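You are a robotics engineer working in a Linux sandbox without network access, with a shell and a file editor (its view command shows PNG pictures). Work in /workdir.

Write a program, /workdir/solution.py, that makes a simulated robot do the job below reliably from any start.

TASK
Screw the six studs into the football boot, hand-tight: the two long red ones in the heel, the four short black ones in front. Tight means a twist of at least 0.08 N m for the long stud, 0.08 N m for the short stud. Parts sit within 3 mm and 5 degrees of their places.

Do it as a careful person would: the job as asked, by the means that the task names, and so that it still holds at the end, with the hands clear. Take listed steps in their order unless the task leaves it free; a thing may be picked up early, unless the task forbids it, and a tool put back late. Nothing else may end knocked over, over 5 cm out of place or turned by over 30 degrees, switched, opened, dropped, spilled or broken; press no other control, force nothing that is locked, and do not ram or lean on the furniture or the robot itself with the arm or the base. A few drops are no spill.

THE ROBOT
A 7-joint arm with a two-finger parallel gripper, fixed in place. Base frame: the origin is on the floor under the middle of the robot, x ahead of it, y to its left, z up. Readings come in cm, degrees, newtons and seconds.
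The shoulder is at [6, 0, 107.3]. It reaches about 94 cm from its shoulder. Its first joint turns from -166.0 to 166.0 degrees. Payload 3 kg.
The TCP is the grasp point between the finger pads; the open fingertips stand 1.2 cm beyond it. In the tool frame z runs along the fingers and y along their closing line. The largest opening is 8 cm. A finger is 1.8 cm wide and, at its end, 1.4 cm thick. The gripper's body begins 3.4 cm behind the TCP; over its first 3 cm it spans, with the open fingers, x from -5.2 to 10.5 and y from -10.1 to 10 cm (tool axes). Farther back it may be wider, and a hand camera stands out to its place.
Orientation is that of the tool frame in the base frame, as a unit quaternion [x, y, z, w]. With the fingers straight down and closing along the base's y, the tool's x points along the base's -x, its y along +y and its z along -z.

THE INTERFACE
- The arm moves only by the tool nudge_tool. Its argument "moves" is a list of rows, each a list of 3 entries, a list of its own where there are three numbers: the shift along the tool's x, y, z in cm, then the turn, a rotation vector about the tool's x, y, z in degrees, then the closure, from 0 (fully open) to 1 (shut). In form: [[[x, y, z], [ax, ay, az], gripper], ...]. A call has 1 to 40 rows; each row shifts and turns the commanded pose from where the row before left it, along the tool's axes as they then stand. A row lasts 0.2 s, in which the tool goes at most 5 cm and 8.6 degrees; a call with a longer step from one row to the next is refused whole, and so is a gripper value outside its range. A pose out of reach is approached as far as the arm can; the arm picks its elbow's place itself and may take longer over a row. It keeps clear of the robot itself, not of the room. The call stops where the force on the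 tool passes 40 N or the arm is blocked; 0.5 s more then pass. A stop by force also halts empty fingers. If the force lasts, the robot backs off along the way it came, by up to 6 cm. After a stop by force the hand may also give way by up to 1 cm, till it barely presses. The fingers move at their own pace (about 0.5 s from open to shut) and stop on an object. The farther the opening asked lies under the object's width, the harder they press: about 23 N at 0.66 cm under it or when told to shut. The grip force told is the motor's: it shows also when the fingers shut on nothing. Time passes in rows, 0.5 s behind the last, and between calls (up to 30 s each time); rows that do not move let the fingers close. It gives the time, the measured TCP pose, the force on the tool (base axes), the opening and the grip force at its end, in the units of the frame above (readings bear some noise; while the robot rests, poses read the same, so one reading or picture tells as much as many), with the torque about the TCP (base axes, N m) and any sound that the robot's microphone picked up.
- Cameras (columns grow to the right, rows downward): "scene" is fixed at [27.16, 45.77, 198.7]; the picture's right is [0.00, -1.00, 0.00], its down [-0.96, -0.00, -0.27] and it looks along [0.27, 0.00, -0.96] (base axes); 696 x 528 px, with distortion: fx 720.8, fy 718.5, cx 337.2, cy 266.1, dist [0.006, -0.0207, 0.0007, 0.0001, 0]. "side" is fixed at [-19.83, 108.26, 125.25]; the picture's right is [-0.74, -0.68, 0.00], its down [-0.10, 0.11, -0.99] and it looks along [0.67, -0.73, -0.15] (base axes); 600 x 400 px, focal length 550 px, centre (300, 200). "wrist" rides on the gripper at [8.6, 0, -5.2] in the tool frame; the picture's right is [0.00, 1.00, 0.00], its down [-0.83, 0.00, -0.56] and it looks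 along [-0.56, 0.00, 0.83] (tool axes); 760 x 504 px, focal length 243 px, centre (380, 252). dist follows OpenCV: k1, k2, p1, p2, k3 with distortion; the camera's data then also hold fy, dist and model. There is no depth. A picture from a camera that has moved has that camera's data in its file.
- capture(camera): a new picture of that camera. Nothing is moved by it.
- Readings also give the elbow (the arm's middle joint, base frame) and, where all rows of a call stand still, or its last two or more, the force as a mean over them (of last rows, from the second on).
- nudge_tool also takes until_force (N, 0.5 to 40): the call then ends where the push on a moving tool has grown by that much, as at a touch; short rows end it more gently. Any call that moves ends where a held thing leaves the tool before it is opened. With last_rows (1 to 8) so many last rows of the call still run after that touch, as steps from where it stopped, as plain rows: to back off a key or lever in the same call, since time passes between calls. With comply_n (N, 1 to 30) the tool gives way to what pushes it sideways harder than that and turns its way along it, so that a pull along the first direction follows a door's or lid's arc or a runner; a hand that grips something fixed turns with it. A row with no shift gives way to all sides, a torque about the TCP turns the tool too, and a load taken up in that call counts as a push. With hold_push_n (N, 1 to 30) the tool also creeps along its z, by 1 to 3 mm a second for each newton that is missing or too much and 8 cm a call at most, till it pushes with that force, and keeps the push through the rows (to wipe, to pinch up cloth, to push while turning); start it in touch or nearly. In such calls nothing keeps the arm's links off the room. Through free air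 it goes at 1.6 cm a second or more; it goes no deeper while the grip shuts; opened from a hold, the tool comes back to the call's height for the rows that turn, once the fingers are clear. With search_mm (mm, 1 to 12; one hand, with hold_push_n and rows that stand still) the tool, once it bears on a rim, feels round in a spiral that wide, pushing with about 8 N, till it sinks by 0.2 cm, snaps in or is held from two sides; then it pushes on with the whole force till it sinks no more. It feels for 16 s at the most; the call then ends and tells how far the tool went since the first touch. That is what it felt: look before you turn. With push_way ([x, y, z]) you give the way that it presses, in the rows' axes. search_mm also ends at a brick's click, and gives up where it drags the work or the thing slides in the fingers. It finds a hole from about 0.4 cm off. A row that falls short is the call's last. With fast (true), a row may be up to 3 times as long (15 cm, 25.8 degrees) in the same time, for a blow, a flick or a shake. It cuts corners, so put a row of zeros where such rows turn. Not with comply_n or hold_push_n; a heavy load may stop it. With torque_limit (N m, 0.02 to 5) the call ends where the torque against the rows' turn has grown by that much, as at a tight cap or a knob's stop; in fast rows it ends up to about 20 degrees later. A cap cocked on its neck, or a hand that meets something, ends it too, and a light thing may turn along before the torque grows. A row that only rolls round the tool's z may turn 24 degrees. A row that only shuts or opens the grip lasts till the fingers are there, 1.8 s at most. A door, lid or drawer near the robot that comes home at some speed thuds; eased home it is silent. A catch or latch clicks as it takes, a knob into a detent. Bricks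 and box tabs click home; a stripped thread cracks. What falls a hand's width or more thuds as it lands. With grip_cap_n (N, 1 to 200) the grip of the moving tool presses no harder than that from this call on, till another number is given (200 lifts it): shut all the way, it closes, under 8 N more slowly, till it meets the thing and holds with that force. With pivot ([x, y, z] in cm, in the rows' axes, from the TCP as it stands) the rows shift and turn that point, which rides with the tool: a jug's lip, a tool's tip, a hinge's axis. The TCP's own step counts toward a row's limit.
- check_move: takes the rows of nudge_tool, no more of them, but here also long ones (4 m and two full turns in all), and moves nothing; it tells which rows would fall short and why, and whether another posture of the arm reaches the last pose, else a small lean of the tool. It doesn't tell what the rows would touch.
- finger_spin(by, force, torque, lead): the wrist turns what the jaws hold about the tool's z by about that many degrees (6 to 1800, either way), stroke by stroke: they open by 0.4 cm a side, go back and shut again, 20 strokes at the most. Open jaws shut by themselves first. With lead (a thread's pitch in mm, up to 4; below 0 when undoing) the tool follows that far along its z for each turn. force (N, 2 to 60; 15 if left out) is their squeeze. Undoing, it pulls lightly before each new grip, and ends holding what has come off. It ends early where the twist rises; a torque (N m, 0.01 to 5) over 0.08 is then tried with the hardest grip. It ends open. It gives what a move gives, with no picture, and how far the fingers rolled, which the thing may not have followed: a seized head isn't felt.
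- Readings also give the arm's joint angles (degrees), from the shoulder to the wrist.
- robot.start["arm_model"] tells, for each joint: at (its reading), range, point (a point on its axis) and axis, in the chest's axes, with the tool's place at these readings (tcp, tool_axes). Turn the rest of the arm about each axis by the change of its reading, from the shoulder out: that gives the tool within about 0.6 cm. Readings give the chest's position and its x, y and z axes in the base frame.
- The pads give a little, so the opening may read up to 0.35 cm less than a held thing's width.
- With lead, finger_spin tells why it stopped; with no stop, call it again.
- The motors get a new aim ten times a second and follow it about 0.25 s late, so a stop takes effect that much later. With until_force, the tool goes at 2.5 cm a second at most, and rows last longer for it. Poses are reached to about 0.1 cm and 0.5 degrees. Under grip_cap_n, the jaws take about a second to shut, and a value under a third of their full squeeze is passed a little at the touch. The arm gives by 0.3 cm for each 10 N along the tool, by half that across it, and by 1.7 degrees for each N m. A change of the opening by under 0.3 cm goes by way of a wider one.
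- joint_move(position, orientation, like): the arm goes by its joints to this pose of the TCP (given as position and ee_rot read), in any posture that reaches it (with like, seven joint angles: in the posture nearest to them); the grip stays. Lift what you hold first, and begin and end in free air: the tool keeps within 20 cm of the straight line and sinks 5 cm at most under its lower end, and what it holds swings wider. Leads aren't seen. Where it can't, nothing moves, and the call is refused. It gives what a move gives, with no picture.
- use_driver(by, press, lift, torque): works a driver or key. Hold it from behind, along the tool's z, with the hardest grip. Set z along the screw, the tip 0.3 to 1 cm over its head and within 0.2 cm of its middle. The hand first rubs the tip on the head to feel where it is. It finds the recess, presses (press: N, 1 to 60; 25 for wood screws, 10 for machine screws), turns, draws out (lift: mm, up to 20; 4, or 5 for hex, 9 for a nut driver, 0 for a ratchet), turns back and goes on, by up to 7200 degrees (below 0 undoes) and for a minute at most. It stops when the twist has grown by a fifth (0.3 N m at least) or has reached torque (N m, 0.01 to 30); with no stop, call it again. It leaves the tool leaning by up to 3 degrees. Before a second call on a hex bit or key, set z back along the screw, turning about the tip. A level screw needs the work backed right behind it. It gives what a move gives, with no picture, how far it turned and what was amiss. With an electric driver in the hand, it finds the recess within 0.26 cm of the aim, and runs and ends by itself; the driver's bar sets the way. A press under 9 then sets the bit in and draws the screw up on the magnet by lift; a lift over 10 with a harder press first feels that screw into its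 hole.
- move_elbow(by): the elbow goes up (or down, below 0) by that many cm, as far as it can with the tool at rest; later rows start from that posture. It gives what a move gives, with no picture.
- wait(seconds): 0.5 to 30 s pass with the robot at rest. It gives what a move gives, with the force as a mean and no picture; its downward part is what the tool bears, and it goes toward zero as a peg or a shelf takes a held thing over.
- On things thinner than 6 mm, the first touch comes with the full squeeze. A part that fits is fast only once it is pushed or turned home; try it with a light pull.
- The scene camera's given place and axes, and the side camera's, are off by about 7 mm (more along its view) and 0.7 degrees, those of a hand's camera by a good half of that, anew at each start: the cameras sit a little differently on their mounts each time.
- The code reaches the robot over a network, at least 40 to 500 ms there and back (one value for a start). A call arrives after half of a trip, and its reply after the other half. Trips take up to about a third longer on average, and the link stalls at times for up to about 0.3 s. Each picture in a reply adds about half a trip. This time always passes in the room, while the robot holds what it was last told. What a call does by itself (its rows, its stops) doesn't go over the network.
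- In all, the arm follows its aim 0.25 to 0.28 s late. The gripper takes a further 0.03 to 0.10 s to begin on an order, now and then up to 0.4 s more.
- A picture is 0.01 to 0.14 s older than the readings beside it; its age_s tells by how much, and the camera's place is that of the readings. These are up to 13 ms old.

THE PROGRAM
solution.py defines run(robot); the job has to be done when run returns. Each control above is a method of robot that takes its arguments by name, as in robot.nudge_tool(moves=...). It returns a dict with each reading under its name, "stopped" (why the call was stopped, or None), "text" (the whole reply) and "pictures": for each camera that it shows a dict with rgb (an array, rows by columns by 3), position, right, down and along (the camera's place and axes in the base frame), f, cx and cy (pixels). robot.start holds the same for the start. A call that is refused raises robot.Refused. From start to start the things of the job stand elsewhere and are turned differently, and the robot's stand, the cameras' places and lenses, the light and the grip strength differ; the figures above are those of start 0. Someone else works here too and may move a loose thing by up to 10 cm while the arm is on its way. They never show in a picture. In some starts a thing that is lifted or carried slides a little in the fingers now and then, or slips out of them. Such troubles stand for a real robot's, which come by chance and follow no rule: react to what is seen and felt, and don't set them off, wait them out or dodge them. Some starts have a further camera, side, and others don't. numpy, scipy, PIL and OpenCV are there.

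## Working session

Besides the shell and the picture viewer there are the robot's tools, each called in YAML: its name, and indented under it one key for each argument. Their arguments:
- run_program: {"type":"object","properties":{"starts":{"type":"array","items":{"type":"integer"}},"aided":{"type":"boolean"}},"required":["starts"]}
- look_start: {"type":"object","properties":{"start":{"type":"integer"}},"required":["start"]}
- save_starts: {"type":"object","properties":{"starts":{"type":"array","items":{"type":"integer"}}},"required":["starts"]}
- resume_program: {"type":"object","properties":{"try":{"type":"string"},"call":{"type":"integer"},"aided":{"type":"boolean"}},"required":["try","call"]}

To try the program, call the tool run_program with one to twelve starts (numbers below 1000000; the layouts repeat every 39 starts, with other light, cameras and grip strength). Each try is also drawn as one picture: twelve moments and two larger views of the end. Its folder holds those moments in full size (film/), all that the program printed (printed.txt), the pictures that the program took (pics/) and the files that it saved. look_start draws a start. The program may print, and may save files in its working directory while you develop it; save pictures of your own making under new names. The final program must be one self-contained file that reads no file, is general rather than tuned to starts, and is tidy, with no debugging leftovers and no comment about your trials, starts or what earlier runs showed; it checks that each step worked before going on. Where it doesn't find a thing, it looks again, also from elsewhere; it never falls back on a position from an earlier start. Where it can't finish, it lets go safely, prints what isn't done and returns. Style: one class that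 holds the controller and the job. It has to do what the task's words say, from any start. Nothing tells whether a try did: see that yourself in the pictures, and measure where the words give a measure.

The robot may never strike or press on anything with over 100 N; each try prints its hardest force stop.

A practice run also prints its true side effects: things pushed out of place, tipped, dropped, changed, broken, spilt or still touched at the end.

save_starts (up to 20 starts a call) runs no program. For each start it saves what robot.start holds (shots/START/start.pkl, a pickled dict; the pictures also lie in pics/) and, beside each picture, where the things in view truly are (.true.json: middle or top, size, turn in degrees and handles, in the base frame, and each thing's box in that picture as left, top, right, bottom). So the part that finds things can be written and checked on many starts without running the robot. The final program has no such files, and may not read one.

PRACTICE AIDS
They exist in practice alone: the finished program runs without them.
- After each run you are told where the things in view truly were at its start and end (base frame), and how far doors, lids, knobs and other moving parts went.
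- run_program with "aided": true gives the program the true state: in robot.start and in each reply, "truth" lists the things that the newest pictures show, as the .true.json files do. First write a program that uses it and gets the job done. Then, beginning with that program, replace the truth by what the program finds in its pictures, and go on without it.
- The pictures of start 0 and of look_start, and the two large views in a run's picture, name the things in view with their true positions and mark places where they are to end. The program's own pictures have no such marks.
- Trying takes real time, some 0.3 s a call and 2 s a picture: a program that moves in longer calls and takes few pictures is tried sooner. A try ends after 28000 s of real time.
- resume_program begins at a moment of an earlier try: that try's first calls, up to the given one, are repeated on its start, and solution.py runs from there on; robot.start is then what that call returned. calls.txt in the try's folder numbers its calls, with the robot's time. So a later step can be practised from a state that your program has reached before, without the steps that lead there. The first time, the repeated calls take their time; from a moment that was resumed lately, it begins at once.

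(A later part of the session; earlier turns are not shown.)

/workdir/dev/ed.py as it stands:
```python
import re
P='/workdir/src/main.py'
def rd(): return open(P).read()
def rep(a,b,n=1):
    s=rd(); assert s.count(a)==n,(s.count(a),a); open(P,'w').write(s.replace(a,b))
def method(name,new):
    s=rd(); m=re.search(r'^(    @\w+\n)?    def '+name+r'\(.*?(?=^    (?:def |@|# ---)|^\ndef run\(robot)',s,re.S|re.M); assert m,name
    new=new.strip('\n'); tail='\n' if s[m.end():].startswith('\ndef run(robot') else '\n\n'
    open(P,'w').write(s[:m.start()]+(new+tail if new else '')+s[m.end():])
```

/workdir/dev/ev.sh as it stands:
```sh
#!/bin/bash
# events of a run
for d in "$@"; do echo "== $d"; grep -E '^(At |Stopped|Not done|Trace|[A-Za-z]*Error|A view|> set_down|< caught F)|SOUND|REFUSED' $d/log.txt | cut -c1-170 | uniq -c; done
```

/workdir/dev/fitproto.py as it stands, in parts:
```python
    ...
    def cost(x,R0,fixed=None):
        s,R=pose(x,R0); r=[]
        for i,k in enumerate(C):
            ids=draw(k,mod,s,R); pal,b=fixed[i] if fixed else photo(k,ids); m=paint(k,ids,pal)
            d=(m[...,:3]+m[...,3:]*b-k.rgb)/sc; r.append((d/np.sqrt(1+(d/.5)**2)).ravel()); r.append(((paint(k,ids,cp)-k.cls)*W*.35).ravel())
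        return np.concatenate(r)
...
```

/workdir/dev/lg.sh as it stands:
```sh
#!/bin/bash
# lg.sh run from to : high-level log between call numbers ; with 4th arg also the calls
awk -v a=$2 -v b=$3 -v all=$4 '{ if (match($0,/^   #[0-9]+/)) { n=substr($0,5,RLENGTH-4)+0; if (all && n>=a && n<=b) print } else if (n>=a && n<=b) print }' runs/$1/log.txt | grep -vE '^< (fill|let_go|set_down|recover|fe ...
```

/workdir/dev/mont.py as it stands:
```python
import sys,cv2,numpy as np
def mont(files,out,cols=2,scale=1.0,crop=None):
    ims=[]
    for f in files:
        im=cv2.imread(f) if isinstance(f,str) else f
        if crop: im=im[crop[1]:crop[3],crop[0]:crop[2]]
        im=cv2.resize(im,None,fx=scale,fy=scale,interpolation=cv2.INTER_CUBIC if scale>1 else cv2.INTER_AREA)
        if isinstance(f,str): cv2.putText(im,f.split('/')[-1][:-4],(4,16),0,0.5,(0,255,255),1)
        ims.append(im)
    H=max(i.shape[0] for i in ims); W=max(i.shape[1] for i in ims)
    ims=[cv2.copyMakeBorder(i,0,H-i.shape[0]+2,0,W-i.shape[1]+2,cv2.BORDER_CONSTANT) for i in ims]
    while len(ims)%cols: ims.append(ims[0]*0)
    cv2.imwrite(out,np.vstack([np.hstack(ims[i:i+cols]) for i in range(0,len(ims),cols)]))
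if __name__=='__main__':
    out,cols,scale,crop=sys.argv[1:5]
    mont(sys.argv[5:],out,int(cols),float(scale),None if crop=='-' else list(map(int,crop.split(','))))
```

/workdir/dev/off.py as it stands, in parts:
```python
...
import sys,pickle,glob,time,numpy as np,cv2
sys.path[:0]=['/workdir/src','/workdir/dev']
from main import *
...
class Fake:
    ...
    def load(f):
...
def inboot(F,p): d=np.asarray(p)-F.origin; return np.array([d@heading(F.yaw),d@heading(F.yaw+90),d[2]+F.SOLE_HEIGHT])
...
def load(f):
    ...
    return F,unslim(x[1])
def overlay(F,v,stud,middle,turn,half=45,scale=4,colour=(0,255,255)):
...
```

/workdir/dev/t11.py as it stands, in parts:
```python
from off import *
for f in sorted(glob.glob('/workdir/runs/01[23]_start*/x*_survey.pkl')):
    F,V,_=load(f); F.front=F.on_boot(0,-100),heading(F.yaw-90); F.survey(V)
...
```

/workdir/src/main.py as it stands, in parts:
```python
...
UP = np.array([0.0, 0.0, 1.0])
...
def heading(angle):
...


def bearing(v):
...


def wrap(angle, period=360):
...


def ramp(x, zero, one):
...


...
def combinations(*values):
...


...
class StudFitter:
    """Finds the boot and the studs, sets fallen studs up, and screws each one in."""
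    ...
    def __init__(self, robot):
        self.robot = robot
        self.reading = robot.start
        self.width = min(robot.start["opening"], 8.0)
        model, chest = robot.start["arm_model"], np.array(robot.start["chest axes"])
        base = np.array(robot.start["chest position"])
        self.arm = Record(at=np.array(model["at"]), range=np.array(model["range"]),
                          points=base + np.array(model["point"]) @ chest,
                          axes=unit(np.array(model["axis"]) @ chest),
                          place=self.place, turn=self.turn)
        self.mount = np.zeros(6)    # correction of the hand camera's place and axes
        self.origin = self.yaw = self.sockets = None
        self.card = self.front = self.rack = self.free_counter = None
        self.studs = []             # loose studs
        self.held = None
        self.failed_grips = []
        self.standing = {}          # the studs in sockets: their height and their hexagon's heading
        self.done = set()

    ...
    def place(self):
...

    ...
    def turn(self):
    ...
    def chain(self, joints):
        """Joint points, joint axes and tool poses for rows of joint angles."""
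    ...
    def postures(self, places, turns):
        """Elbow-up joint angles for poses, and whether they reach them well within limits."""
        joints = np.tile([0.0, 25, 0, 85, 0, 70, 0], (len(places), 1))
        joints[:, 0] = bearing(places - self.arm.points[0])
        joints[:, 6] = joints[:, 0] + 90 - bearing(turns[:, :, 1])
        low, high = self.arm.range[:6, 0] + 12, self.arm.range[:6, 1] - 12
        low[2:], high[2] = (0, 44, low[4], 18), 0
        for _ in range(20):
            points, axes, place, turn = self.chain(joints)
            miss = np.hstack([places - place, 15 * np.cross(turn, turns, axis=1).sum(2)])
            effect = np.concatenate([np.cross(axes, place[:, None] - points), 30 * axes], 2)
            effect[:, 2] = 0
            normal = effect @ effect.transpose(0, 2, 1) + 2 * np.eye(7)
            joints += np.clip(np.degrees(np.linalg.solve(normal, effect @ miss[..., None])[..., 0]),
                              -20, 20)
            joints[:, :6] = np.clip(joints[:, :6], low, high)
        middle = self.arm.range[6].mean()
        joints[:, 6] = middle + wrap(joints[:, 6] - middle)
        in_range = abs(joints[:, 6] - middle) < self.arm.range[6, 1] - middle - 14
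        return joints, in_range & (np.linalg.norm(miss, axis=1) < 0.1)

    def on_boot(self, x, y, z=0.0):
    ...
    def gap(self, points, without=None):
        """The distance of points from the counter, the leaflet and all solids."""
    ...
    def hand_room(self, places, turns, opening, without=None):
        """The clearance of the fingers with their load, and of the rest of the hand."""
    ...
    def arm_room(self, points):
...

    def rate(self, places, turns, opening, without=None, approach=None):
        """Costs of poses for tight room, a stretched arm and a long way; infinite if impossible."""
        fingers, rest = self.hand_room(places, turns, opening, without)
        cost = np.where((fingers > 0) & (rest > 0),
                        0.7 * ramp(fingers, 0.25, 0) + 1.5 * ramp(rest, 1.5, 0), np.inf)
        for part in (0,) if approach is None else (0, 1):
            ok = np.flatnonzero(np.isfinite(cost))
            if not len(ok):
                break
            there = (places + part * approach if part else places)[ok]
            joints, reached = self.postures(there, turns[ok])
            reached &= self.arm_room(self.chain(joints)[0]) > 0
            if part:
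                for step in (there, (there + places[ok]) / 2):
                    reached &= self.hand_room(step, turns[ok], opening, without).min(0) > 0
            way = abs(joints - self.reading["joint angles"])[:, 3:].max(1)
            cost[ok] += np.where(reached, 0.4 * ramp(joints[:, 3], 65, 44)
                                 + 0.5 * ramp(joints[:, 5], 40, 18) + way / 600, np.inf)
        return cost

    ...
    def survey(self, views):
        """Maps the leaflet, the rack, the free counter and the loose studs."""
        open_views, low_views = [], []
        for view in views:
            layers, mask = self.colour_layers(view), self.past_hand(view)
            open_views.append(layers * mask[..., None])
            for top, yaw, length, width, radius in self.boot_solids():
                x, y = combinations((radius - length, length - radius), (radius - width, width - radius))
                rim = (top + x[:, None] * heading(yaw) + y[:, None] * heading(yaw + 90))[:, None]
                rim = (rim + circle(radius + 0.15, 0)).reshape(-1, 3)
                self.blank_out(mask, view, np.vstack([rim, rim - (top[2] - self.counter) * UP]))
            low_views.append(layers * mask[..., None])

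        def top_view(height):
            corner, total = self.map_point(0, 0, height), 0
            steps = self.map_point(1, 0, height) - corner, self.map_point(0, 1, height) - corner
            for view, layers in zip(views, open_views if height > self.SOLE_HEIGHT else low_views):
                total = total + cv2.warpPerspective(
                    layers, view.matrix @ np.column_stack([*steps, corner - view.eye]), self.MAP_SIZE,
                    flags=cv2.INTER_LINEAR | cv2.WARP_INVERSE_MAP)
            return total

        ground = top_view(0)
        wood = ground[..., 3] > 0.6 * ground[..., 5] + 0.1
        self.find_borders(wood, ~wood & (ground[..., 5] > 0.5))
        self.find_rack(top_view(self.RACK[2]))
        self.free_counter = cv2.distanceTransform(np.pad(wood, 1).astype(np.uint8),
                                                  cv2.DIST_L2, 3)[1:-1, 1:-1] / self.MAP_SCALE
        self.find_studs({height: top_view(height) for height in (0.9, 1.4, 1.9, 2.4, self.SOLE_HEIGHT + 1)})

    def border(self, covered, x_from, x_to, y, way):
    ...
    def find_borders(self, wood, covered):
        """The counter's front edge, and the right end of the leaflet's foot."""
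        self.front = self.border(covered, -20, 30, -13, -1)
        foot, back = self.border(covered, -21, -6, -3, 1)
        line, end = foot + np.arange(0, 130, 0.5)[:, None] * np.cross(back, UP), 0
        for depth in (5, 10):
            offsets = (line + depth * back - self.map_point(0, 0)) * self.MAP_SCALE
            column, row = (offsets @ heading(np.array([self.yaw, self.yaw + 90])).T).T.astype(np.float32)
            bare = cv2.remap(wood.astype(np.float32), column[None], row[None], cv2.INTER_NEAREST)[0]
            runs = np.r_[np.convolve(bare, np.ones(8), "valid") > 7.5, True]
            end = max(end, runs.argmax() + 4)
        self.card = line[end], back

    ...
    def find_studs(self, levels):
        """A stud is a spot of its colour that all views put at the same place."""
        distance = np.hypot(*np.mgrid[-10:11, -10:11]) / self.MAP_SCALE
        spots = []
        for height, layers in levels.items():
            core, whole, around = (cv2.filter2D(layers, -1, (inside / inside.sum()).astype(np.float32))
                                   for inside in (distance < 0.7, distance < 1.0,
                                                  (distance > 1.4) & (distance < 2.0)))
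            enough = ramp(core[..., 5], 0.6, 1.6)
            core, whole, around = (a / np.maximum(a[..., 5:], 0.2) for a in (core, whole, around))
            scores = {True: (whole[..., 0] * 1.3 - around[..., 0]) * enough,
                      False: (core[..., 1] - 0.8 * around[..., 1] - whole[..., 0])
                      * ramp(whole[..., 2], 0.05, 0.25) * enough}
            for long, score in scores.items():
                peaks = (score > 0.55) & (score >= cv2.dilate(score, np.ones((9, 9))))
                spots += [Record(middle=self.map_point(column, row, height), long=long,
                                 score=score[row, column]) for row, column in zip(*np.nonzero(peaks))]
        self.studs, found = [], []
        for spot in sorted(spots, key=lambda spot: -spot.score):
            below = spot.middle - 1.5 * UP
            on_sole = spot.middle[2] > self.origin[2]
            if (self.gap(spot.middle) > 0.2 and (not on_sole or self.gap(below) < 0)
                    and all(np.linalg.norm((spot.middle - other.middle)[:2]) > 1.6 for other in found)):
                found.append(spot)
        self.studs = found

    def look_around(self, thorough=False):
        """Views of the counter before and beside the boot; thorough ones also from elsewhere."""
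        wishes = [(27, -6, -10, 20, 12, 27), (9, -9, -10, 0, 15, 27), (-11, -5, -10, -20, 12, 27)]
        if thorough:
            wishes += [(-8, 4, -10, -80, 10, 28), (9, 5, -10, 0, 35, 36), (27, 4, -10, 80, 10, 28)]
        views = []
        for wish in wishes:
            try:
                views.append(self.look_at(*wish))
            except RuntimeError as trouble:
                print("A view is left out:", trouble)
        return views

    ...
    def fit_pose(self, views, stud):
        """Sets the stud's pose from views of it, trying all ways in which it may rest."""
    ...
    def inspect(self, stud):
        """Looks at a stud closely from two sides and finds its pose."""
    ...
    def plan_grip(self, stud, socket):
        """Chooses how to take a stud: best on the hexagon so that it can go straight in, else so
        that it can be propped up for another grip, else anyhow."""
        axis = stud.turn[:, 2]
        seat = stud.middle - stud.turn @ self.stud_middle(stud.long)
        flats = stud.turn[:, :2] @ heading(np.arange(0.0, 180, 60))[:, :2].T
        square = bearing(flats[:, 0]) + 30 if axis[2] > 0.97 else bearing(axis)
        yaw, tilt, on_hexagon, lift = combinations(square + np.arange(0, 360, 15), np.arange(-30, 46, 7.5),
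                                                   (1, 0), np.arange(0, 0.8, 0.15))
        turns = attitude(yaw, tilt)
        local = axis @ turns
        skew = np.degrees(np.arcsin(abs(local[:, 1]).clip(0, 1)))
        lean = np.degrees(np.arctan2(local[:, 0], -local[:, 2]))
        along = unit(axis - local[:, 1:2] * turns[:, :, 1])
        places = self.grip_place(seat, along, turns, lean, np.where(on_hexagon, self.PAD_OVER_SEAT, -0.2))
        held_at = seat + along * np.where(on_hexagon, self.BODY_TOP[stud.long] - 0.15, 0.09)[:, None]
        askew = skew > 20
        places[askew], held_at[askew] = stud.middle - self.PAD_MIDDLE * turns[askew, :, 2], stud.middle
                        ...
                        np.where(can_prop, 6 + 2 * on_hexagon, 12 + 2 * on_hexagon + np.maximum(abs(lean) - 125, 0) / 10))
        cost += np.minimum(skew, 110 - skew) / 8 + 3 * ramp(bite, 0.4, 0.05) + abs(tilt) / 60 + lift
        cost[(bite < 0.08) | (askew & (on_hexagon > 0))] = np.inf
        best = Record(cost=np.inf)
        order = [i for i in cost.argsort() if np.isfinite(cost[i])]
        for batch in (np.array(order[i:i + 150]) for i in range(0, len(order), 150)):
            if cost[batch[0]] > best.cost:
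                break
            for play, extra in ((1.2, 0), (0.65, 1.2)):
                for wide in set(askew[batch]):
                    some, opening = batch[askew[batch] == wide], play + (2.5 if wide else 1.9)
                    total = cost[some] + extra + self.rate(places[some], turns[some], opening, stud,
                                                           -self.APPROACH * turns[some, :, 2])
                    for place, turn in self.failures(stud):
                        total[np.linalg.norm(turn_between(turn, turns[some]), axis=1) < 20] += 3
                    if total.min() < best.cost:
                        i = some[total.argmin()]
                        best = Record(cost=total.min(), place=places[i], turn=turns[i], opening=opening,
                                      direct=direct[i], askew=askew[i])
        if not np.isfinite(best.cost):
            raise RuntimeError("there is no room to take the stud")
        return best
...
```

```bash
cd /workdir && cat > tmp/e.py <<'EOF'
import sys; sys.path.insert(0,'/workdir/dev')
from ed import *
rep("""        self.find_borders(wood, ~wood & (ground[..., 5] > 0.5))
""","""        if self.worktop is None:
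            self.find_borders(wood, ~wood & (ground[..., 5] > 0.5))
""")
rep("""        self.find_studs({height: top_view(height) for height in (0.9, 1.4, 1.9, 2.4, self.SOLE_HEIGHT + 1)})
""","""        self.find_studs({height: top_view(height) * self.worktop[..., None]
                         for height in (0.9, 1.4, 1.9, 2.4, self.SOLE_HEIGHT + 1)})
""")
rep("self.card = self.front = self.rack = self.free_counter = None","self.card = self.front = self.rack = self.worktop = self.free_counter = None")
rep('''        """The counter's front edge, and the right end of the leaflet's foot."""
''','''        """The counter's outline and front edge, and the right end of the leaflet's foot."""
        patches = cv2.morphologyEx(wood.astype(np.uint8), cv2.MORPH_OPEN, np.ones((11, 11)))
        if not patches.any():
            raise RuntimeError("the counter was not found")
        self.worktop = cv2.fillConvexPoly(np.zeros(wood.shape, np.float32), cv2.convexHull(cv2.findNonZero(patches)), 1)
''')
rep("""            below = spot.middle - 1.5 * UP
            on_sole = spot.middle[2] > self.origin[2]
            if (self.gap(spot.middle) > 0.2 and (not on_sole or self.gap(below) < 0)
                    and all(np.linalg.norm((spot.middle - other.middle)[:2]) > 1.6 for other in found)):
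                found.append(spot)
""","""            borne = spot.middle[2] < self.origin[2] or self.gap(spot.middle - 1.5 * UP) < 0
            apart = all(np.linalg.norm((spot.middle - other.middle)[:2])
                        > (3.0 if spot.long == other.long and spot.score < 0.7 else 1.6) for other in found)
            if borne and apart and self.gap(spot.middle) > 0.2:
                found.append(spot)
""")
EOF
python3 tmp/e.py && cd dev && cat > t12.py <<'EOF'
from off import *
import main,inspect,textwrap,re
src=re.sub(r'score > 0\.\d+\) &','score > 0.2) &',textwrap.dedent(inspect.getsource(StudFitter.find_studs))); d={}; exec(src,main.__dict__,d); StudFitter.find_studs=d['find_studs']
for run in sorted(glob.glob(sys.argv[1])):
  keep=None
  for f in sorted(glob.glob(run+'/x*_survey.pkl')):
    F,V,_=load(f); F.front=F.on_boot(0,-100),heading(F.yaw-90)
    if keep: F.card,F.front,F.worktop=keep
    F.survey(V); keep=F.card,F.front,F.worktop
    print(f[18:-11],len(V),sum(s.score>0.75 for s in F.studs),[('L' if s.long else 'S',round(float(s.score),2),inboot(F,s.middle).round(1).tolist()) for s in F.studs if s.score<0.75][:2])
EOF
python3 t12.py '/workdir/runs/01[23]_start*' | sed "s/, /,/g; s/'//g"
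```

```text
start0/x0018 9 6 [(S,0.74,[34.8,8.6,0.9]),(S,0.71,[34.8,13.6,0.9])]
start1/x0018 9 6 [(S,0.68,[35.0,16.2,0.9]),(S,0.63,[35.0,11.4,0.9])]
start1/x0321 3 4 [(S,0.42,[34.8,-1.8,0.9]),(S,0.4,[34.4,-13.6,0.9])]
start2/x0018 9 5 [(L,0.74,[2.6,-9.6,1.9]),(S,0.71,[35.0,14.6,0.9])]
start2/x0250 3 5 [(S,0.45,[34.6,8.6,0.9]),(S,0.44,[34.6,3.6,0.9])]
start2/x0300 6 5 [(L,0.71,[0.8,1.8,11.8]),(S,0.54,[35.0,3.6,0.9])]
start12/x0019 9 6 [(S,0.69,[35.2,13.8,0.9]),(S,0.67,[35.0,7.6,0.9])]
start13/x0019 9 6 [(S,0.75,[34.8,8.8,0.9]),(S,0.74,[34.8,14.8,0.9])]
start13/x0032 3 6 [(S,0.42,[34.4,-13.0,0.9]),(S,0.36,[34.0,8.8,1.4])]
start13/x0119 3 5 [(S,0.41,[34.4,-13.0,0.9]),(S,0.33,[34.0,10.4,1.4])]
start13/x0138 6 5 [(S,0.62,[34.6,16.0,1.4]),(S,0.58,[34.6,12.4,1.4])]
start13/x0160 6 5 [(S,0.65,[34.6,16.2,1.4]),(S,0.6,[34.6,10.8,1.4])]
start13/x0175 3 5 [(S,0.4,[34.4,-13.0,0.9]),(S,0.34,[34.0,9.2,1.4])]
start13/x0409 3 2 [(S,0.39,[34.4,-13.0,0.9]),(S,0.34,[34.0,11.4,1.4])]
start13/x0490 3 1 [(S,0.38,[34.4,-13.0,0.9]),(S,0.34,[34.2,5.4,1.4])]
start13/x0509 6 1 [(S,0.62,[34.6,16.0,1.4]),(S,0.51,[34.6,12.4,1.9])]
start13/x0528 6 1 [(S,0.6,[34.6,15.4,1.4]),(S,0.49,[34.4,21.0,1.9])]
start21/x0019 9 8 [(S,0.73,[34.8,0.8,0.9]),(S,0.73,[34.8,3.4,0.9])]
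start22/x0019 9 6 [(S,0.71,[34.6,8.0,0.9]),(S,0.67,[34.6,13.4,0.9])]
start25/x0019 9 5 [(S,0.75,[34.8,11.0,0.9]),(S,0.73,[34.8,16.6,0.9])]
start25/x0100 3 4 [(L,0.58,[-8.2,-12.2,0.9]),(S,0.42,[34.6,-0.2,0.9])]
start28/x0019 9 6 [(S,0.74,[34.8,9.0,0.9]),(S,0.71,[34.8,14.0,0.9])]
start28/x0032 3 5 [(L,0.55,[26.2,1.0,2.4]),(S,0.34,[34.0,12.6,1.4])]
start28/x0101 3 4 [(L,0.55,[26.2,1.0,2.4]),(S,0.36,[34.0,12.8,1.4])]
start29/x0019 9 6 [(S,0.73,[35.2,16.0,0.9]),(S,0.72,[35.2,12.6,0.9])]
start30/x0019 9 6 [(S,0.71,[34.8,11.6,0.9]),(S,0.71,[34.8,16.4,0.9])]
start30/x0219 3 3 [(S,0.43,[34.6,-1.8,0.9]),(S,0.41,[34.4,1.2,0.9])]
start30/x0283 6 3 [(S,0.5,[34.0,-16.4,0.9]),(S,0.46,[34.2,22.0,1.4])]
start30/x0348 3 2 [(L,0.46,[1.8,-3.0,11.8]),(S,0.41,[34.4,-1.8,0.9])]
start33/x0019 9 6 [(S,0.72,[35.0,13.8,0.9]),(S,0.71,[35.0,9.6,0.9])]
start33/x0041 3 6 [(S,0.4,[34.6,8.2,0.9]),(S,0.4,[34.6,1.0,0.9])]
start33/x0067 5 6 [(S,0.41,[34.4,19.0,0.9]),(S,0.36,[34.8,9.0,0.9])]
start33/x0092 5 6 [(S,0.41,[34.4,19.0,0.9]),(S,0.35,[35.0,1.2,0.9])]
start33/x0114 3 6 [(S,0.49,[34.6,9.0,0.9]),(S,0.45,[34.8,1.0,0.9])]
start33/x0135 3 6 [(S,0.45,[34.6,9.2,0.9]),(S,0.42,[34.8,0.6,0.9])]
start33/x0162 5 6 [(S,0.4,[34.6,19.0,0.9]),(S,0.35,[34.6,16.0,1.4])]
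start33/x0187 5 6 [(S,0.39,[34.6,18.0,0.9]),(S,0.34,[34.8,9.0,0.9])]
start33/x0209 3 6 [(S,0.47,[34.6,8.6,0.9]),(S,0.44,[34.8,1.2,0.9])]
start33/x0447 3 3 [(S,0.48,[34.6,9.2,0.9]),(S,0.46,[34.8,1.2,0.9])]
start33/x0525 5 3 [(S,0.39,[34.2,18.6,0.9]),(S,0.33,[34.8,9.0,0.9])]
start37/x0019 9 7 [(S,0.74,[34.8,12.8,0.9]),(S,0.71,[34.8,19.4,0.9])]
start37/x0420 3 1 [(L,0.45,[1.4,1.4,11.8]),(S,0.33,[34.4,5.2,1.4])]
start37/x0439 6 1 [(S,0.51,[34.6,20.6,0.9]),(S,0.47,[34.6,16.2,0.9])]
start37/x0458 6 1 [(S,0.5,[34.6,21.2,0.9]),(S,0.47,[34.6,16.6,0.9])]
start49/x0019 9 6 [(S,0.74,[34.8,10.0,0.9]),(S,0.74,[34.8,13.6,0.9])]
start49/x0380 3 1 [(S,0.41,[34.0,-15.2,0.9]),(S,0.39,[34.6,-0.2,1.4])]
start49/x0400 6 1 [(S,0.46,[34.4,15.8,1.4]),(S,0.45,[34.6,11.0,1.4])]
start49/x0503 6 1 [(S,0.45,[34.6,10.4,1.4]),(S,0.45,[34.4,16.0,1.4])]
start49/x0545 3 1 [(S,0.42,[34.2,-14.8,0.9]),(S,0.39,[34.6,-0.0,0.9])]
start6/x0019 9 7 [(S,0.73,[35.0,11.0,0.9]),(S,0.68,[35.0,19.8,0.9])]
```

```bash
cd /workdir && cat > tmp/e.py <<'EOF'
import sys; sys.path.insert(0,'/workdir/dev')
from ed import *
rep("""        self.find_studs({height: top_view(height) * self.worktop[..., None]
                         for height in (0.9, 1.4, 1.9, 2.4, self.SOLE_HEIGHT + 1)})
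""","""        self.find_studs({height: top_view(height) for height in (0.9, 1.4, 1.9, 2.4, self.SOLE_HEIGHT + 1)})
""")
rep("enough = ramp(core[..., 5], 0.6, 1.6)","enough = ramp(core[..., 5], 0.6, 1.6) * self.worktop")
EOF
python3 tmp/e.py && cd dev && python3 t12.py '/workdir/runs/01[23]_start*' | sed "s/, /,/g; s/'//g" | awk '{split($4,a,","); if (a[2]>0.33) print}'
```

```text
start0/x0018 9 6 [(S,0.44,[34.6,7.4,0.9]),(S,0.43,[34.6,13.4,1.4])]
start1/x0018 9 6 [(S,0.42,[34.8,14.2,0.9]),(S,0.41,[34.4,22.6,1.9])]
start2/x0018 9 5 [(L,0.74,[2.6,-9.6,1.9]),(S,0.46,[34.8,14.4,0.9])]
start2/x0250 3 5 [(L,0.41,[1.2,1.4,11.8]),(S,0.37,[34.8,15.8,0.9])]
start2/x0300 6 5 [(L,0.71,[0.8,1.8,11.8]),(S,0.32,[34.8,6.2,0.9])]
start12/x0019 9 5 [(S,0.61,[9.2,-15.4,1.4]),(S,0.44,[35.0,14.4,0.9])]
start13/x0019 9 6 [(S,0.46,[34.6,8.8,0.9]),(S,0.45,[34.4,16.0,1.4])]
start13/x0138 6 5 [(S,0.37,[34.6,16.2,1.4]),(S,0.36,[34.6,22.2,1.9])]
start13/x0160 6 5 [(S,0.41,[34.6,16.2,1.4]),(S,0.38,[34.6,19.8,1.9])]
start13/x0509 6 1 [(S,0.37,[34.6,16.0,1.4]),(S,0.36,[34.6,20.2,1.9])]
start13/x0528 6 1 [(S,0.36,[34.6,19.6,1.9]),(S,0.35,[34.6,15.4,1.4])]
start21/x0019 9 6 [(S,0.46,[34.6,2.2,0.9]),(S,0.45,[34.6,16.4,1.4])]
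start22/x0019 9 6 [(S,0.44,[34.4,8.2,0.9]),(S,0.42,[34.4,13.8,0.9])]
start25/x0019 9 5 [(L,0.54,[-8.4,-12.2,0.9]),(S,0.48,[34.6,11.0,0.9])]
start25/x0100 3 4 [(L,0.58,[-8.2,-12.2,0.9]),(S,0.33,[34.6,11.4,0.9])]
start28/x0019 9 6 [(S,0.44,[34.6,16.6,0.9]),(S,0.42,[34.4,13.4,1.4])]
start28/x0032 3 5 [(L,0.55,[26.2,1.0,2.4]),(S,0.31,[34.6,14.6,0.9])]
start28/x0101 3 4 [(L,0.55,[26.2,1.0,2.4]),(S,0.31,[34.6,15.0,0.9])]
start29/x0019 9 6 [(S,0.49,[35.2,12.6,0.9]),(S,0.48,[35.2,16.0,0.9])]
start30/x0019 9 6 [(S,0.47,[34.6,16.2,0.9]),(S,0.46,[34.6,11.6,0.9])]
start30/x0219 3 3 [(L,0.38,[1.8,0.8,11.8]),(S,0.36,[34.6,12.6,0.9])]
start30/x0283 6 3 [(S,0.42,[-2.2,-5.8,1.9]),(S,0.31,[33.4,21.4,2.4])]
start30/x0348 3 2 [(L,0.46,[1.8,-3.0,11.8]),(L,0.4,[2.0,1.0,11.8])]
start33/x0019 9 6 [(S,0.46,[34.8,15.4,1.4]),(S,0.42,[34.8,19.8,0.9])]
start33/x0114 3 6 [(S,0.37,[34.8,18.2,0.9]),(S,0.35,[34.8,9.2,0.9])]
start33/x0135 3 6 [(S,0.35,[34.8,17.4,0.9]),(S,0.33,[34.8,9.2,0.9])]
start33/x0209 3 6 [(S,0.34,[34.8,8.6,0.9]),(S,0.34,[34.8,17.8,0.9])]
start33/x0447 3 3 [(S,0.37,[34.8,19.0,0.9]),(S,0.36,[34.8,9.2,0.9])]
start37/x0019 9 6 [(S,0.48,[34.4,11.8,1.4]),(S,0.48,[34.4,15.2,1.4])]
start37/x0420 3 1 [(L,0.45,[1.4,1.4,11.8]),(S,0.31,[34.6,12.2,1.4])]
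start49/x0019 9 6 [(S,0.48,[34.4,16.2,1.4]),(S,0.47,[34.4,13.2,1.4])]
start6/x0019 9 6 [(S,0.48,[34.6,15.8,1.4]),(S,0.46,[34.8,11.2,0.9])]
```

```bash
cd /workdir && cat > tmp/e.py <<'EOF'
import sys; sys.path.insert(0,'/workdir/dev')
from ed import *
rep("""            scores = {True: (whole[..., 0] * 1.3 - around[..., 0]) * enough,
                      False: (core[..., 1] - 0.8 * around[..., 1] - whole[..., 0])
""","""            stripe = np.max([np.minimum(np.roll(core[..., 1], step, (0, 1)), np.roll(core[..., 1], -step, (0, 1)))
                             for step in np.array([[0, 10], [7, 7], [10, 0], [7, -7]])], 0)
            scores = {True: (whole[..., 0] * 1.3 - around[..., 0]) * enough,
                      False: (core[..., 1] - np.maximum(0.8 * around[..., 1], stripe) - whole[..., 0])
""")
EOF
python3 tmp/e.py && cd dev && python3 t12.py '/workdir/runs/01[23]_start*' | sed "s/, /,/g; s/'//g" | awk '{split($4,a,","); if (a[2]>0.25) print}'
```

```text
start0/x0018 9 6 [(S,0.33,[10.2,8.8,1.4]),(S,0.21,[34.4,22.0,1.9])]
start2/x0018 9 5 [(L,0.74,[2.6,-9.6,1.9])]
start2/x0250 3 5 [(L,0.41,[1.2,1.4,11.8]),(S,0.2,[32.4,-11.2,2.4])]
start2/x0300 6 5 [(L,0.71,[0.8,1.8,11.8])]
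start12/x0019 9 5 [(S,0.61,[9.2,-15.4,1.4])]
start21/x0019 9 6 [(S,0.27,[13.8,8.4,1.9])]
start25/x0019 9 5 [(L,0.54,[-8.4,-12.2,0.9])]
start25/x0100 3 4 [(L,0.58,[-8.2,-12.2,0.9])]
start28/x0032 3 5 [(L,0.55,[26.2,1.0,2.4]),(S,0.2,[33.2,16.0,2.4])]
start28/x0101 3 4 [(L,0.55,[26.2,1.0,2.4]),(S,0.2,[33.2,16.2,2.4])]
start30/x0219 3 3 [(L,0.38,[1.8,0.8,11.8]),(S,0.21,[30.6,-13.6,2.4])]
start30/x0283 6 3 [(S,0.33,[-2.0,-5.8,1.9]),(S,0.23,[33.0,21.0,2.4])]
start30/x0348 3 2 [(L,0.46,[1.8,-3.0,11.8]),(L,0.4,[2.0,1.0,11.8])]
start33/x0041 3 6 [(L,0.31,[23.6,-14.6,2.4]),(S,0.26,[34.8,19.0,0.9])]
start33/x0067 5 6 [(S,0.31,[32.8,17.0,2.4]),(L,0.23,[23.6,-14.6,2.4])]
start33/x0092 5 6 [(S,0.31,[33.0,17.0,2.4]),(L,0.23,[23.8,-14.6,2.4])]
start33/x0114 3 6 [(S,0.32,[34.6,18.0,0.9]),(L,0.3,[24.0,-14.4,2.4])]
start33/x0135 3 6 [(L,0.31,[23.8,-14.2,2.4]),(S,0.27,[34.8,18.6,0.9])]
start33/x0162 5 6 [(S,0.29,[33.2,16.8,2.4]),(L,0.23,[24.0,-14.2,2.4])]
start33/x0187 5 6 [(S,0.29,[33.0,16.4,2.4]),(L,0.23,[24.0,-14.2,2.4])]
start33/x0209 3 6 [(S,0.32,[34.8,18.2,0.9]),(L,0.26,[24.2,-14.0,2.4])]
start33/x0447 3 3 [(S,0.33,[34.6,18.8,0.9]),(S,0.21,[33.0,0.0,2.4])]
start33/x0525 5 3 [(S,0.31,[32.8,16.8,2.4])]
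start37/x0420 3 1 [(L,0.45,[1.4,1.4,11.8])]
```

```bash
cd /workdir && dev/ev.sh runs/012_start2; W=200 dev/lg.sh 012_start2 225 305
```

```text
== runs/012_start2
      1 At the near middle socket: the thread was not found
      1 > set_down [] #239
      1 At the near middle socket: the thread was not found
      1 > set_down [] #283
      1 < caught False  cpu0.0
< look_in_hand [0.1,-0.0,1.77] axis [0.07,0.0,-1.0]
< look_in_hand [0.1,-0.0,1.87] axis [0.07,0.0,-1.0]
! start_thread the thread was not found
At the near middle socket: the thread was not found
> let_go [] #239
> set_down [] #239
> look_around [] #244
< look_around [<view>,<view>,<view>] 
< survey [<S [43.01,44.58,92.42] s0.98>,<S [48.01,44.23,92.42] s0.98>,<S [15.5,55.11,91.42] s0.94>,<S [12.19,46.68,91.42] s0.93>] rack [[40.6,44.96,91.62],-5.45] card 16.13
> pick_up [<S [43.01,44.58,92.42] s0.98>,2] #250
< fit_pose <S [43.11,44.64,92.18] tilt0 az0 hex24>
< plan_grip {cost: 2.3,place: [43.13,44.6,93.29],turn: y-66 l-7,opening: 3.1,direct: True,askew: False} 
< pick_up True 
> start_thread [2] #265
< look_in_hand [0.26,-0.0,2.05] axis [-0.12,0.0,-0.99]
< look_in_hand [0.22,-0.0,2.05] axis [-0.07,0.0,-1.0]
< look_in_hand [0.22,-0.0,2.05] axis [-0.07,0.0,-1.0]
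! start_thread the thread was not found
At the near middle socket: the thread was not found
> let_go [] #283
> set_down [] #283
> look_around [] #288
< look_around [<view>,<view>,<view>,<view>,<view>,<view>] 
< survey [<S [48.01,44.23,92.42] s0.97>,<S [15.5,55.11,91.42] s0.95>,<S [3.75,50.4,90.92] s0.93>,<S [12.19,46.68,91.42] s0.93>] rack [[40.4,44.95,91.62],-5.45] card 14.1
> pick_up [<S [48.01,44.23,92.42] s0.97>,2] #300
< fit_pose <S [47.97,44.14,92.19] tilt0 az0 hex27>
< plan_grip {cost: 1.57,place: [47.99,44.1,93.29],turn: y-63 l-7,opening: 3.1,direct: True,askew: False} 
```

```bash
cd /workdir && cat > tmp/e.py <<'EOF'
import sys; sys.path.insert(0,'/workdir/dev')
from ed import *
rep("(score > 0.55) &","(score > 0.42) &")
rep("""        self.studs, found = [], []
""","""        self.studs, found = [], []
        fitted = [Record(middle=self.sockets[k], long=k < 2) for k in self.standing]
""")
rep("""                        > (3.0 if spot.long == other.long and spot.score < 0.7 else 1.6) for other in found)
""","""                        > (3.0 if spot.long == other.long and spot.score < 0.7 else 1.6)
                        for other in fitted + found)
""")
rep("""        wishes = [(27, -6, -10, 20, 12, 27), (9, -9, -10, 0, 15, 27), (-11, -5, -10, -20, 12, 27)]
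        if thorough:
            wishes += [(-8, 4, -10, -80, 10, 28), (9, 5, -10, 0, 35, 36), (27, 4, -10, 80, 10, 28)]
""","""        wishes = [(27, -6, -10, 20, 12, 27), (9, -9, -10, 0, 15, 27), (-11, -5, -10, -20, 12, 27)]
        if self.studs or self.rack:
            wishes += [(9, 0, -3, 0, 30, 24)]
        if thorough:
            wishes += [(-8, 4, -10, -80, 10, 28), (9, 5, -10, 0, 35, 36), (27, 4, -10, 80, 10, 28)]
""")
rep("""        if self.studs or self.rack:
            wishes += [(9, 0, -3, 0, 30, 24)]
""","")
rep("""        wishes = [(27, -6, -10, 20, 12, 27), (9, -9, -10, 0, 15, 27), (-11, -5, -10, -20, 12, 27)]
""","""        wishes = [(27, -6, -10, 20, 12, 27), (9, -9, -10, 0, 15, 27), (-11, -5, -10, -20, 12, 27),
                  (9, 0, -3, 0, 30, 24)]
""")
rep('"""Views of the counter before and beside the boot; thorough ones also from elsewhere."""','"""Views of the sole and the counter around the boot; thorough ones also from elsewhere."""')

# wrist may pass through its straight posture, at a cost
rep("low[2:], high[2] = (0, 44, low[4], 18), 0","low[2:], high[2] = (0, 44, low[4], -15), 0")
rep("""        cost = np.where((fingers > 0) & (rest > 0),
                        0.7 * ramp(fingers, 0.25, 0) + 1.5 * ramp(rest, 1.5, 0), np.inf)
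""","""        cost = np.where((fingers > 0) & (rest > -risk),
                        0.7 * ramp(fingers, 0.25, 0) + 1.5 * ramp(rest, 1.5, 0) + 8 * ramp(rest, 0, -0.4), np.inf)
""")
rep("""    def rate(self, places, turns, opening, without=None, approach=None):
        \"\"\"Costs of poses for tight room, a stretched arm and a long way; infinite if impossible.\"\"\"
""","""    def rate(self, places, turns, opening, without=None, approach=None, risk=0.0):
        \"\"\"Costs of poses for tight room, a stretched arm and a long way; infinite if impossible.
        With risk, a pose may use up that much of the margin around the hand, and a straight wrist.\"\"\"
""")
rep("""            reached &= self.arm_room(self.chain(joints)[0]) > 0
            if part:
                for step in (there, (there + places[ok]) / 2):
                    reached &= self.hand_room(step, turns[ok], opening, without).min(0) > 0
""","""            reached &= (self.arm_room(self.chain(joints)[0]) > 0) & ((joints[:, 5] > 18) | (risk > 0))
            if part:
                for step in (there, (there + places[ok]) / 2):
                    fingers, rest = self.hand_room(step, turns[ok], opening, without)
                    reached &= (fingers > 0) & (rest > -risk)
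""")
rep("""                                 + 0.5 * ramp(joints[:, 5], 40, 18) + way / 600, np.inf)
""","""                                 + 0.5 * ramp(joints[:, 5], 40, 18) + 2 * ramp(joints[:, 5], 18, 8)
                                 + way / 600, np.inf)
""")
EOF
python3 tmp/e.py && grep -n "def sweep" -A16 src/main.py | head -5; cd dev; cat > t13.py <<'EOF'
from off import *
for f in sys.argv[1:]:
    F,V,(stud,)=load(f); F.card=F.card[0]+100*np.cross(F.card[1],UP),F.card[1]; F.front=F.on_boot(0,-16.2),heading(F.yaw-90); F.fit_pose(V,stud)
    F.studs=[s for s in F.studs if np.linalg.norm(s.middle-stud.middle)>1.5]+[stud]
    a=stud.turn[:,2]
    print(f[-22:],stud.long,inboot(F,stud.middle).round(2),'tilt',np.degrees(np.arccos(a[2])).round(),'az',wrap(bearing(a)-F.yaw).round(),end=' ')
    t=time.time()
    try:
        g=F.plan_grip(stud,0 if stud.long else 5); 
        print(round(g.cost,1),'yaw',wrap(bearing(g.turn[:,1])+90-F.yaw).round(),'tilt',np.degrees(np.arcsin(g.turn[2,0])).round(),g.direct,g.askew,g.opening,(g.place-stud.middle).round(2),F.hand_room(g.place[None],g.turn[None],g.opening,stud).ravel().round(2),F.postures(g.place[None],g.turn[None])[0][0].round(),round(time.time()-t,1))
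    except RuntimeError as e: print(e,round(time.time()-t,1))
EOF
python3 t13.py ../runs/013_start13/x*_fit_pose.pkl
```

```text
1009:    def sweep(self, socket, lean):
1010-        """The longest clockwise stroke possible over a socket at that lean: first yaw and span."""
1011-        yaws = np.arange(360.0, 0, -10)
1012-        places, turns = self.socket_pose(socket, yaws, lean, 0.1)
1013-        held, self.held = self.held, None
t13/x0024_fit_pose.pkl True [ 0.92 -7.7   1.22] tilt 48.0 az 107.0 there is no room to take the stud 0.7
t13/x0037_fit_pose.pkl True [ 22.84 -10.02   2.37] tilt 0.0 az 0.0 1.5 yaw -59.0 tilt -15.0 True False 3.0999999999999996 [ 0.05 -0.08  0.93] [0.21 1.48] [ 53.  27.   0. 104.  20.  45. -81.] 0.6
t13/x0111_fit_pose.pkl True [ 0.92 -7.71  1.26] tilt 49.0 az 108.0 there is no room to take the stud 0.7
t13/x0124_fit_pose.pkl True [ 0.94 -7.73  1.27] tilt 48.0 az 107.0 there is no room to take the stud 0.8
t13/x0144_fit_pose.pkl True [ 0.92 -7.71  1.24] tilt 49.0 az 106.0 there is no room to take the stud 0.7
t13/x0167_fit_pose.pkl True [ 0.92 -7.7   1.25] tilt 48.0 az 105.0 there is no room to take the stud 0.7
t13/x0181_fit_pose.pkl False [  7.84 -10.55   2.14] tilt 0.0 az 0.0 2.6 yaw -102.0 tilt 0.0 True False 3.0999999999999996 [0. 0. 1.] [0.23 0.35] [ 68.  17.   0. 117.   0.  45. -11.] 0.6
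t13/x0248_fit_pose.pkl False [ 12.84 -10.37   2.16] tilt 0.0 az 0.0 3.6 yaw -101.0 tilt -7.0 True False 3.0999999999999996 [-0.01 -0.04  1.1 ] [0.25 0.03] [ 63.  18.   0. 118.   3.  36. -18.] 0.6
t13/x0323_fit_pose.pkl False [ 17.85 -10.22   2.11] tilt 0.0 az 0.0 3.3 yaw -56.0 tilt -15.0 True False 3.0999999999999996 [ 0.05 -0.07  1.19] [0.21 0.52] [ 57.  23.   0. 111.  21.  43. -82.] 0.6
t13/x0395_fit_pose.pkl False [-9.78  4.21  1.11] tilt 0.0 az 0.0 1.0 yaw -158.0 tilt -7.0 True False 3.0999999999999996 [-0.04 -0.02  1.1 ] [0.81 1.05] [87. 33.  0. 94. -9. 50. 71.] 0.6
t13/x0414_fit_pose.pkl False [-14.65   1.24   1.  ] tilt 34.0 az -142.0 2.7 yaw 38.0 tilt 30.0 True False 3.0999999999999996 [-0.45 -0.35  0.89] [0.3 2.6] [ 93.  25.   0. 112. -47.  34. -88.] 0.6
t13/x0482_fit_pose.pkl True [ 0.74 -6.69  0.9 ] tilt 88.0 az 106.0 there is no room to take the stud 0.7
t13/x0495_fit_pose.pkl True [ 0.73 -6.73  0.89] tilt 90.0 az 104.0 there is no room to take the stud 0.7
t13/x0514_fit_pose.pkl True [ 0.72 -6.7   0.9 ] tilt 89.0 az 106.0 there is no room to take the stud 0.7
t13/x0533_fit_pose.pkl True [ 0.71 -6.71  0.89] tilt 92.0 az 104.0 there is no room to take the stud 0.7
```

```bash
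cd /workdir/dev && cat > t14.py <<'EOF'
from off import *
ims=[]
for f in ['../runs/013_start13/x0024_fit_pose.pkl','../runs/013_start13/x0482_fit_pose.pkl']:
    F,V,(stud,)=load(f)
    for v in V:
        ims.append(overlay(F,v,None,stud.middle,None,half=130,scale=2))
mont(ims,'/workdir/tmp/a.png',cols=2,scale=1)
EOF
python3 t14.py
```

```text
(no output)
```

View /workdir/tmp/a.png

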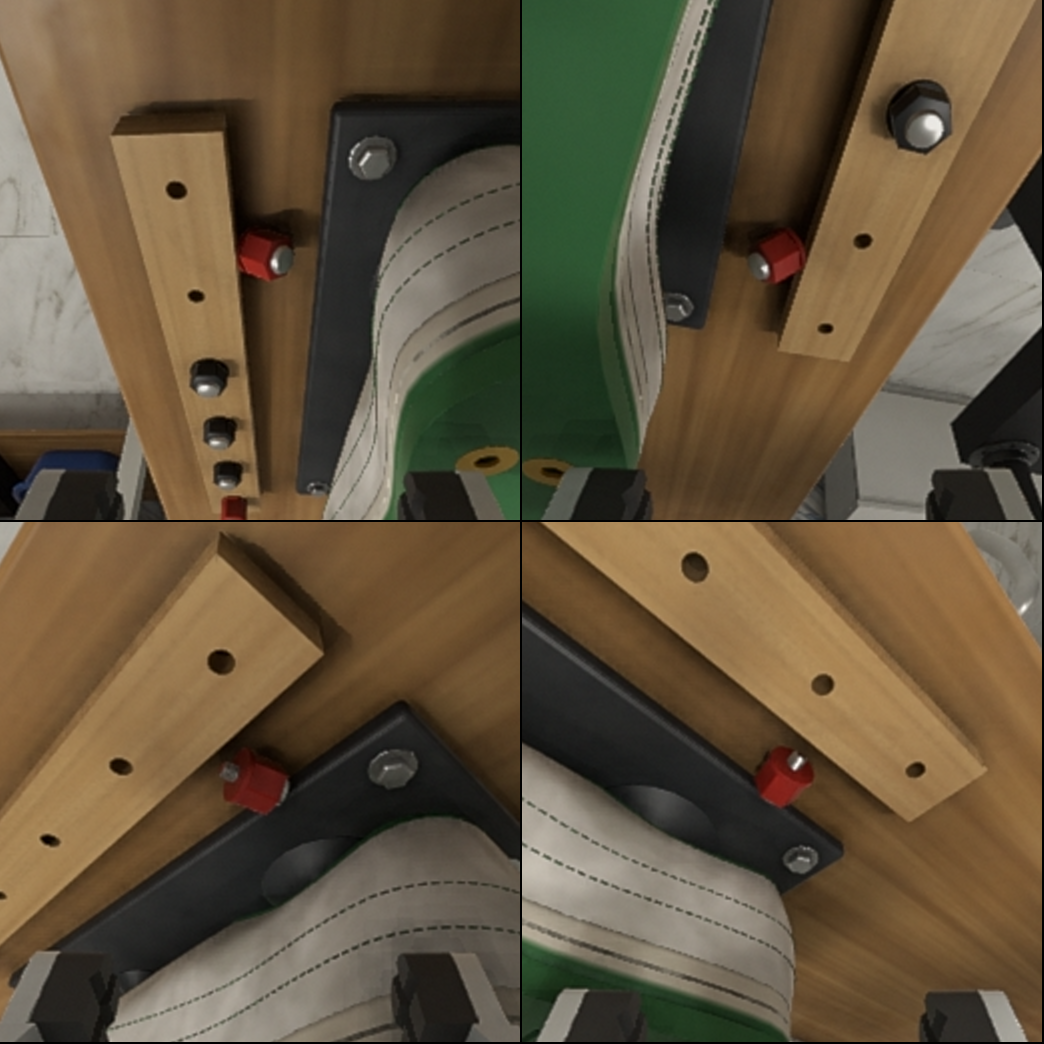

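```bash
cd /workdir && cat > tmp/e.py <<'EOF'
import sys; sys.path.insert(0,'/workdir/dev')
from ed import *
rep("""        yaw, tilt, on_hexagon, lift = combinations(square + np.arange(0, 360, 15), np.arange(-30, 46, 7.5),
                                                   (1, 0), np.arange(0, 0.8, 0.15))
""","""        along_boot = self.yaw + np.add(*combinations((0, 90, 180, 270), (-5, 0, 5)))
        yaw, tilt, on_hexagon, lift = combinations(np.r_[square + np.arange(0, 360, 15), along_boot],
                                                   np.r_[-37:-26:3.5, -22.5:46:7.5], (1, 0), np.arange(0, 0.8, 0.15))
""")
rep("for play, extra in ((1.2, 0), (0.65, 1.2)):","for play, risk, extra in ((1.2, 0, 0), (0.65, 0, 1.2), (0.65, 0.35, 6)):")
rep("""                    some, opening = batch[askew[batch] == wide], play + (2.5 if wide else 1.9)
""","""                    some, opening = batch[askew[batch] == wide], play + (2.5 if wide else 1.9)
                    if cost[some[0]] + extra > best.cost:
                        continue
""")
rep("""                                                           -self.APPROACH * turns[some, :, 2])
""","""                                                           -self.APPROACH * turns[some, :, 2], risk)
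""")
EOF
python3 tmp/e.py && cd dev && python3 t13.py ../runs/013_start13/x0{024,111,181,248,323,482,514}_fit_pose.pkl | sed 's/0999999999999996/1/'
```

```text
t13/x0024_fit_pose.pkl True [ 0.92 -7.7   1.22] tilt 48.0 az 107.0 27.5 yaw -85.0 tilt -30.0 False False 2.55 [-0.02  0.28  1.17] [0.62 0.22] [ 79.  15.   0. 130.  55.  10. -68.] 1.5
t13/x0111_fit_pose.pkl True [ 0.92 -7.71  1.26] tilt 49.0 az 108.0 27.9 yaw -85.0 tilt -30.0 False False 2.55 [-0.02  0.28  1.16] [0.63 0.23] [ 79.  15.   0. 130.  55.  10. -68.] 1.5
t13/x0181_fit_pose.pkl False [  7.84 -10.55   2.14] tilt 0.0 az 0.0 2.6 yaw -102.0 tilt 0.0 True False 3.1 [0. 0. 1.] [0.23 0.35] [ 68.  17.   0. 117.   0.  45. -11.] 0.6
t13/x0248_fit_pose.pkl False [ 12.84 -10.37   2.16] tilt 0.0 az 0.0 3.6 yaw -101.0 tilt -7.0 True False 3.1 [-0.01 -0.04  1.1 ] [0.25 0.03] [ 63.  18.   0. 118.   3.  36. -18.] 0.7
t13/x0323_fit_pose.pkl False [ 17.85 -10.22   2.11] tilt 0.0 az 0.0 3.3 yaw -56.0 tilt -15.0 True False 3.1 [ 0.05 -0.07  1.19] [0.21 0.52] [ 57.  23.   0. 111.  21.  43. -82.] 0.6
t13/x0482_fit_pose.pkl True [ 0.74 -6.69  0.9 ] tilt 88.0 az 106.0 28.7 yaw -95.0 tilt -34.0 False True 3.15 [-0.02 -0.19  0.74] [0.04 0.11] [ 83.  18.   0. 128.  71.   1. -73.] 1.4
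t13/x0514_fit_pose.pkl True [ 0.72 -6.7   0.9 ] tilt 89.0 az 106.0 28.7 yaw -95.0 tilt -34.0 False True 3.15 [-0.02 -0.19  0.74] [0.04 0.13] [ 83.  18.   0. 128.  71.   1. -73.] 1.4
```

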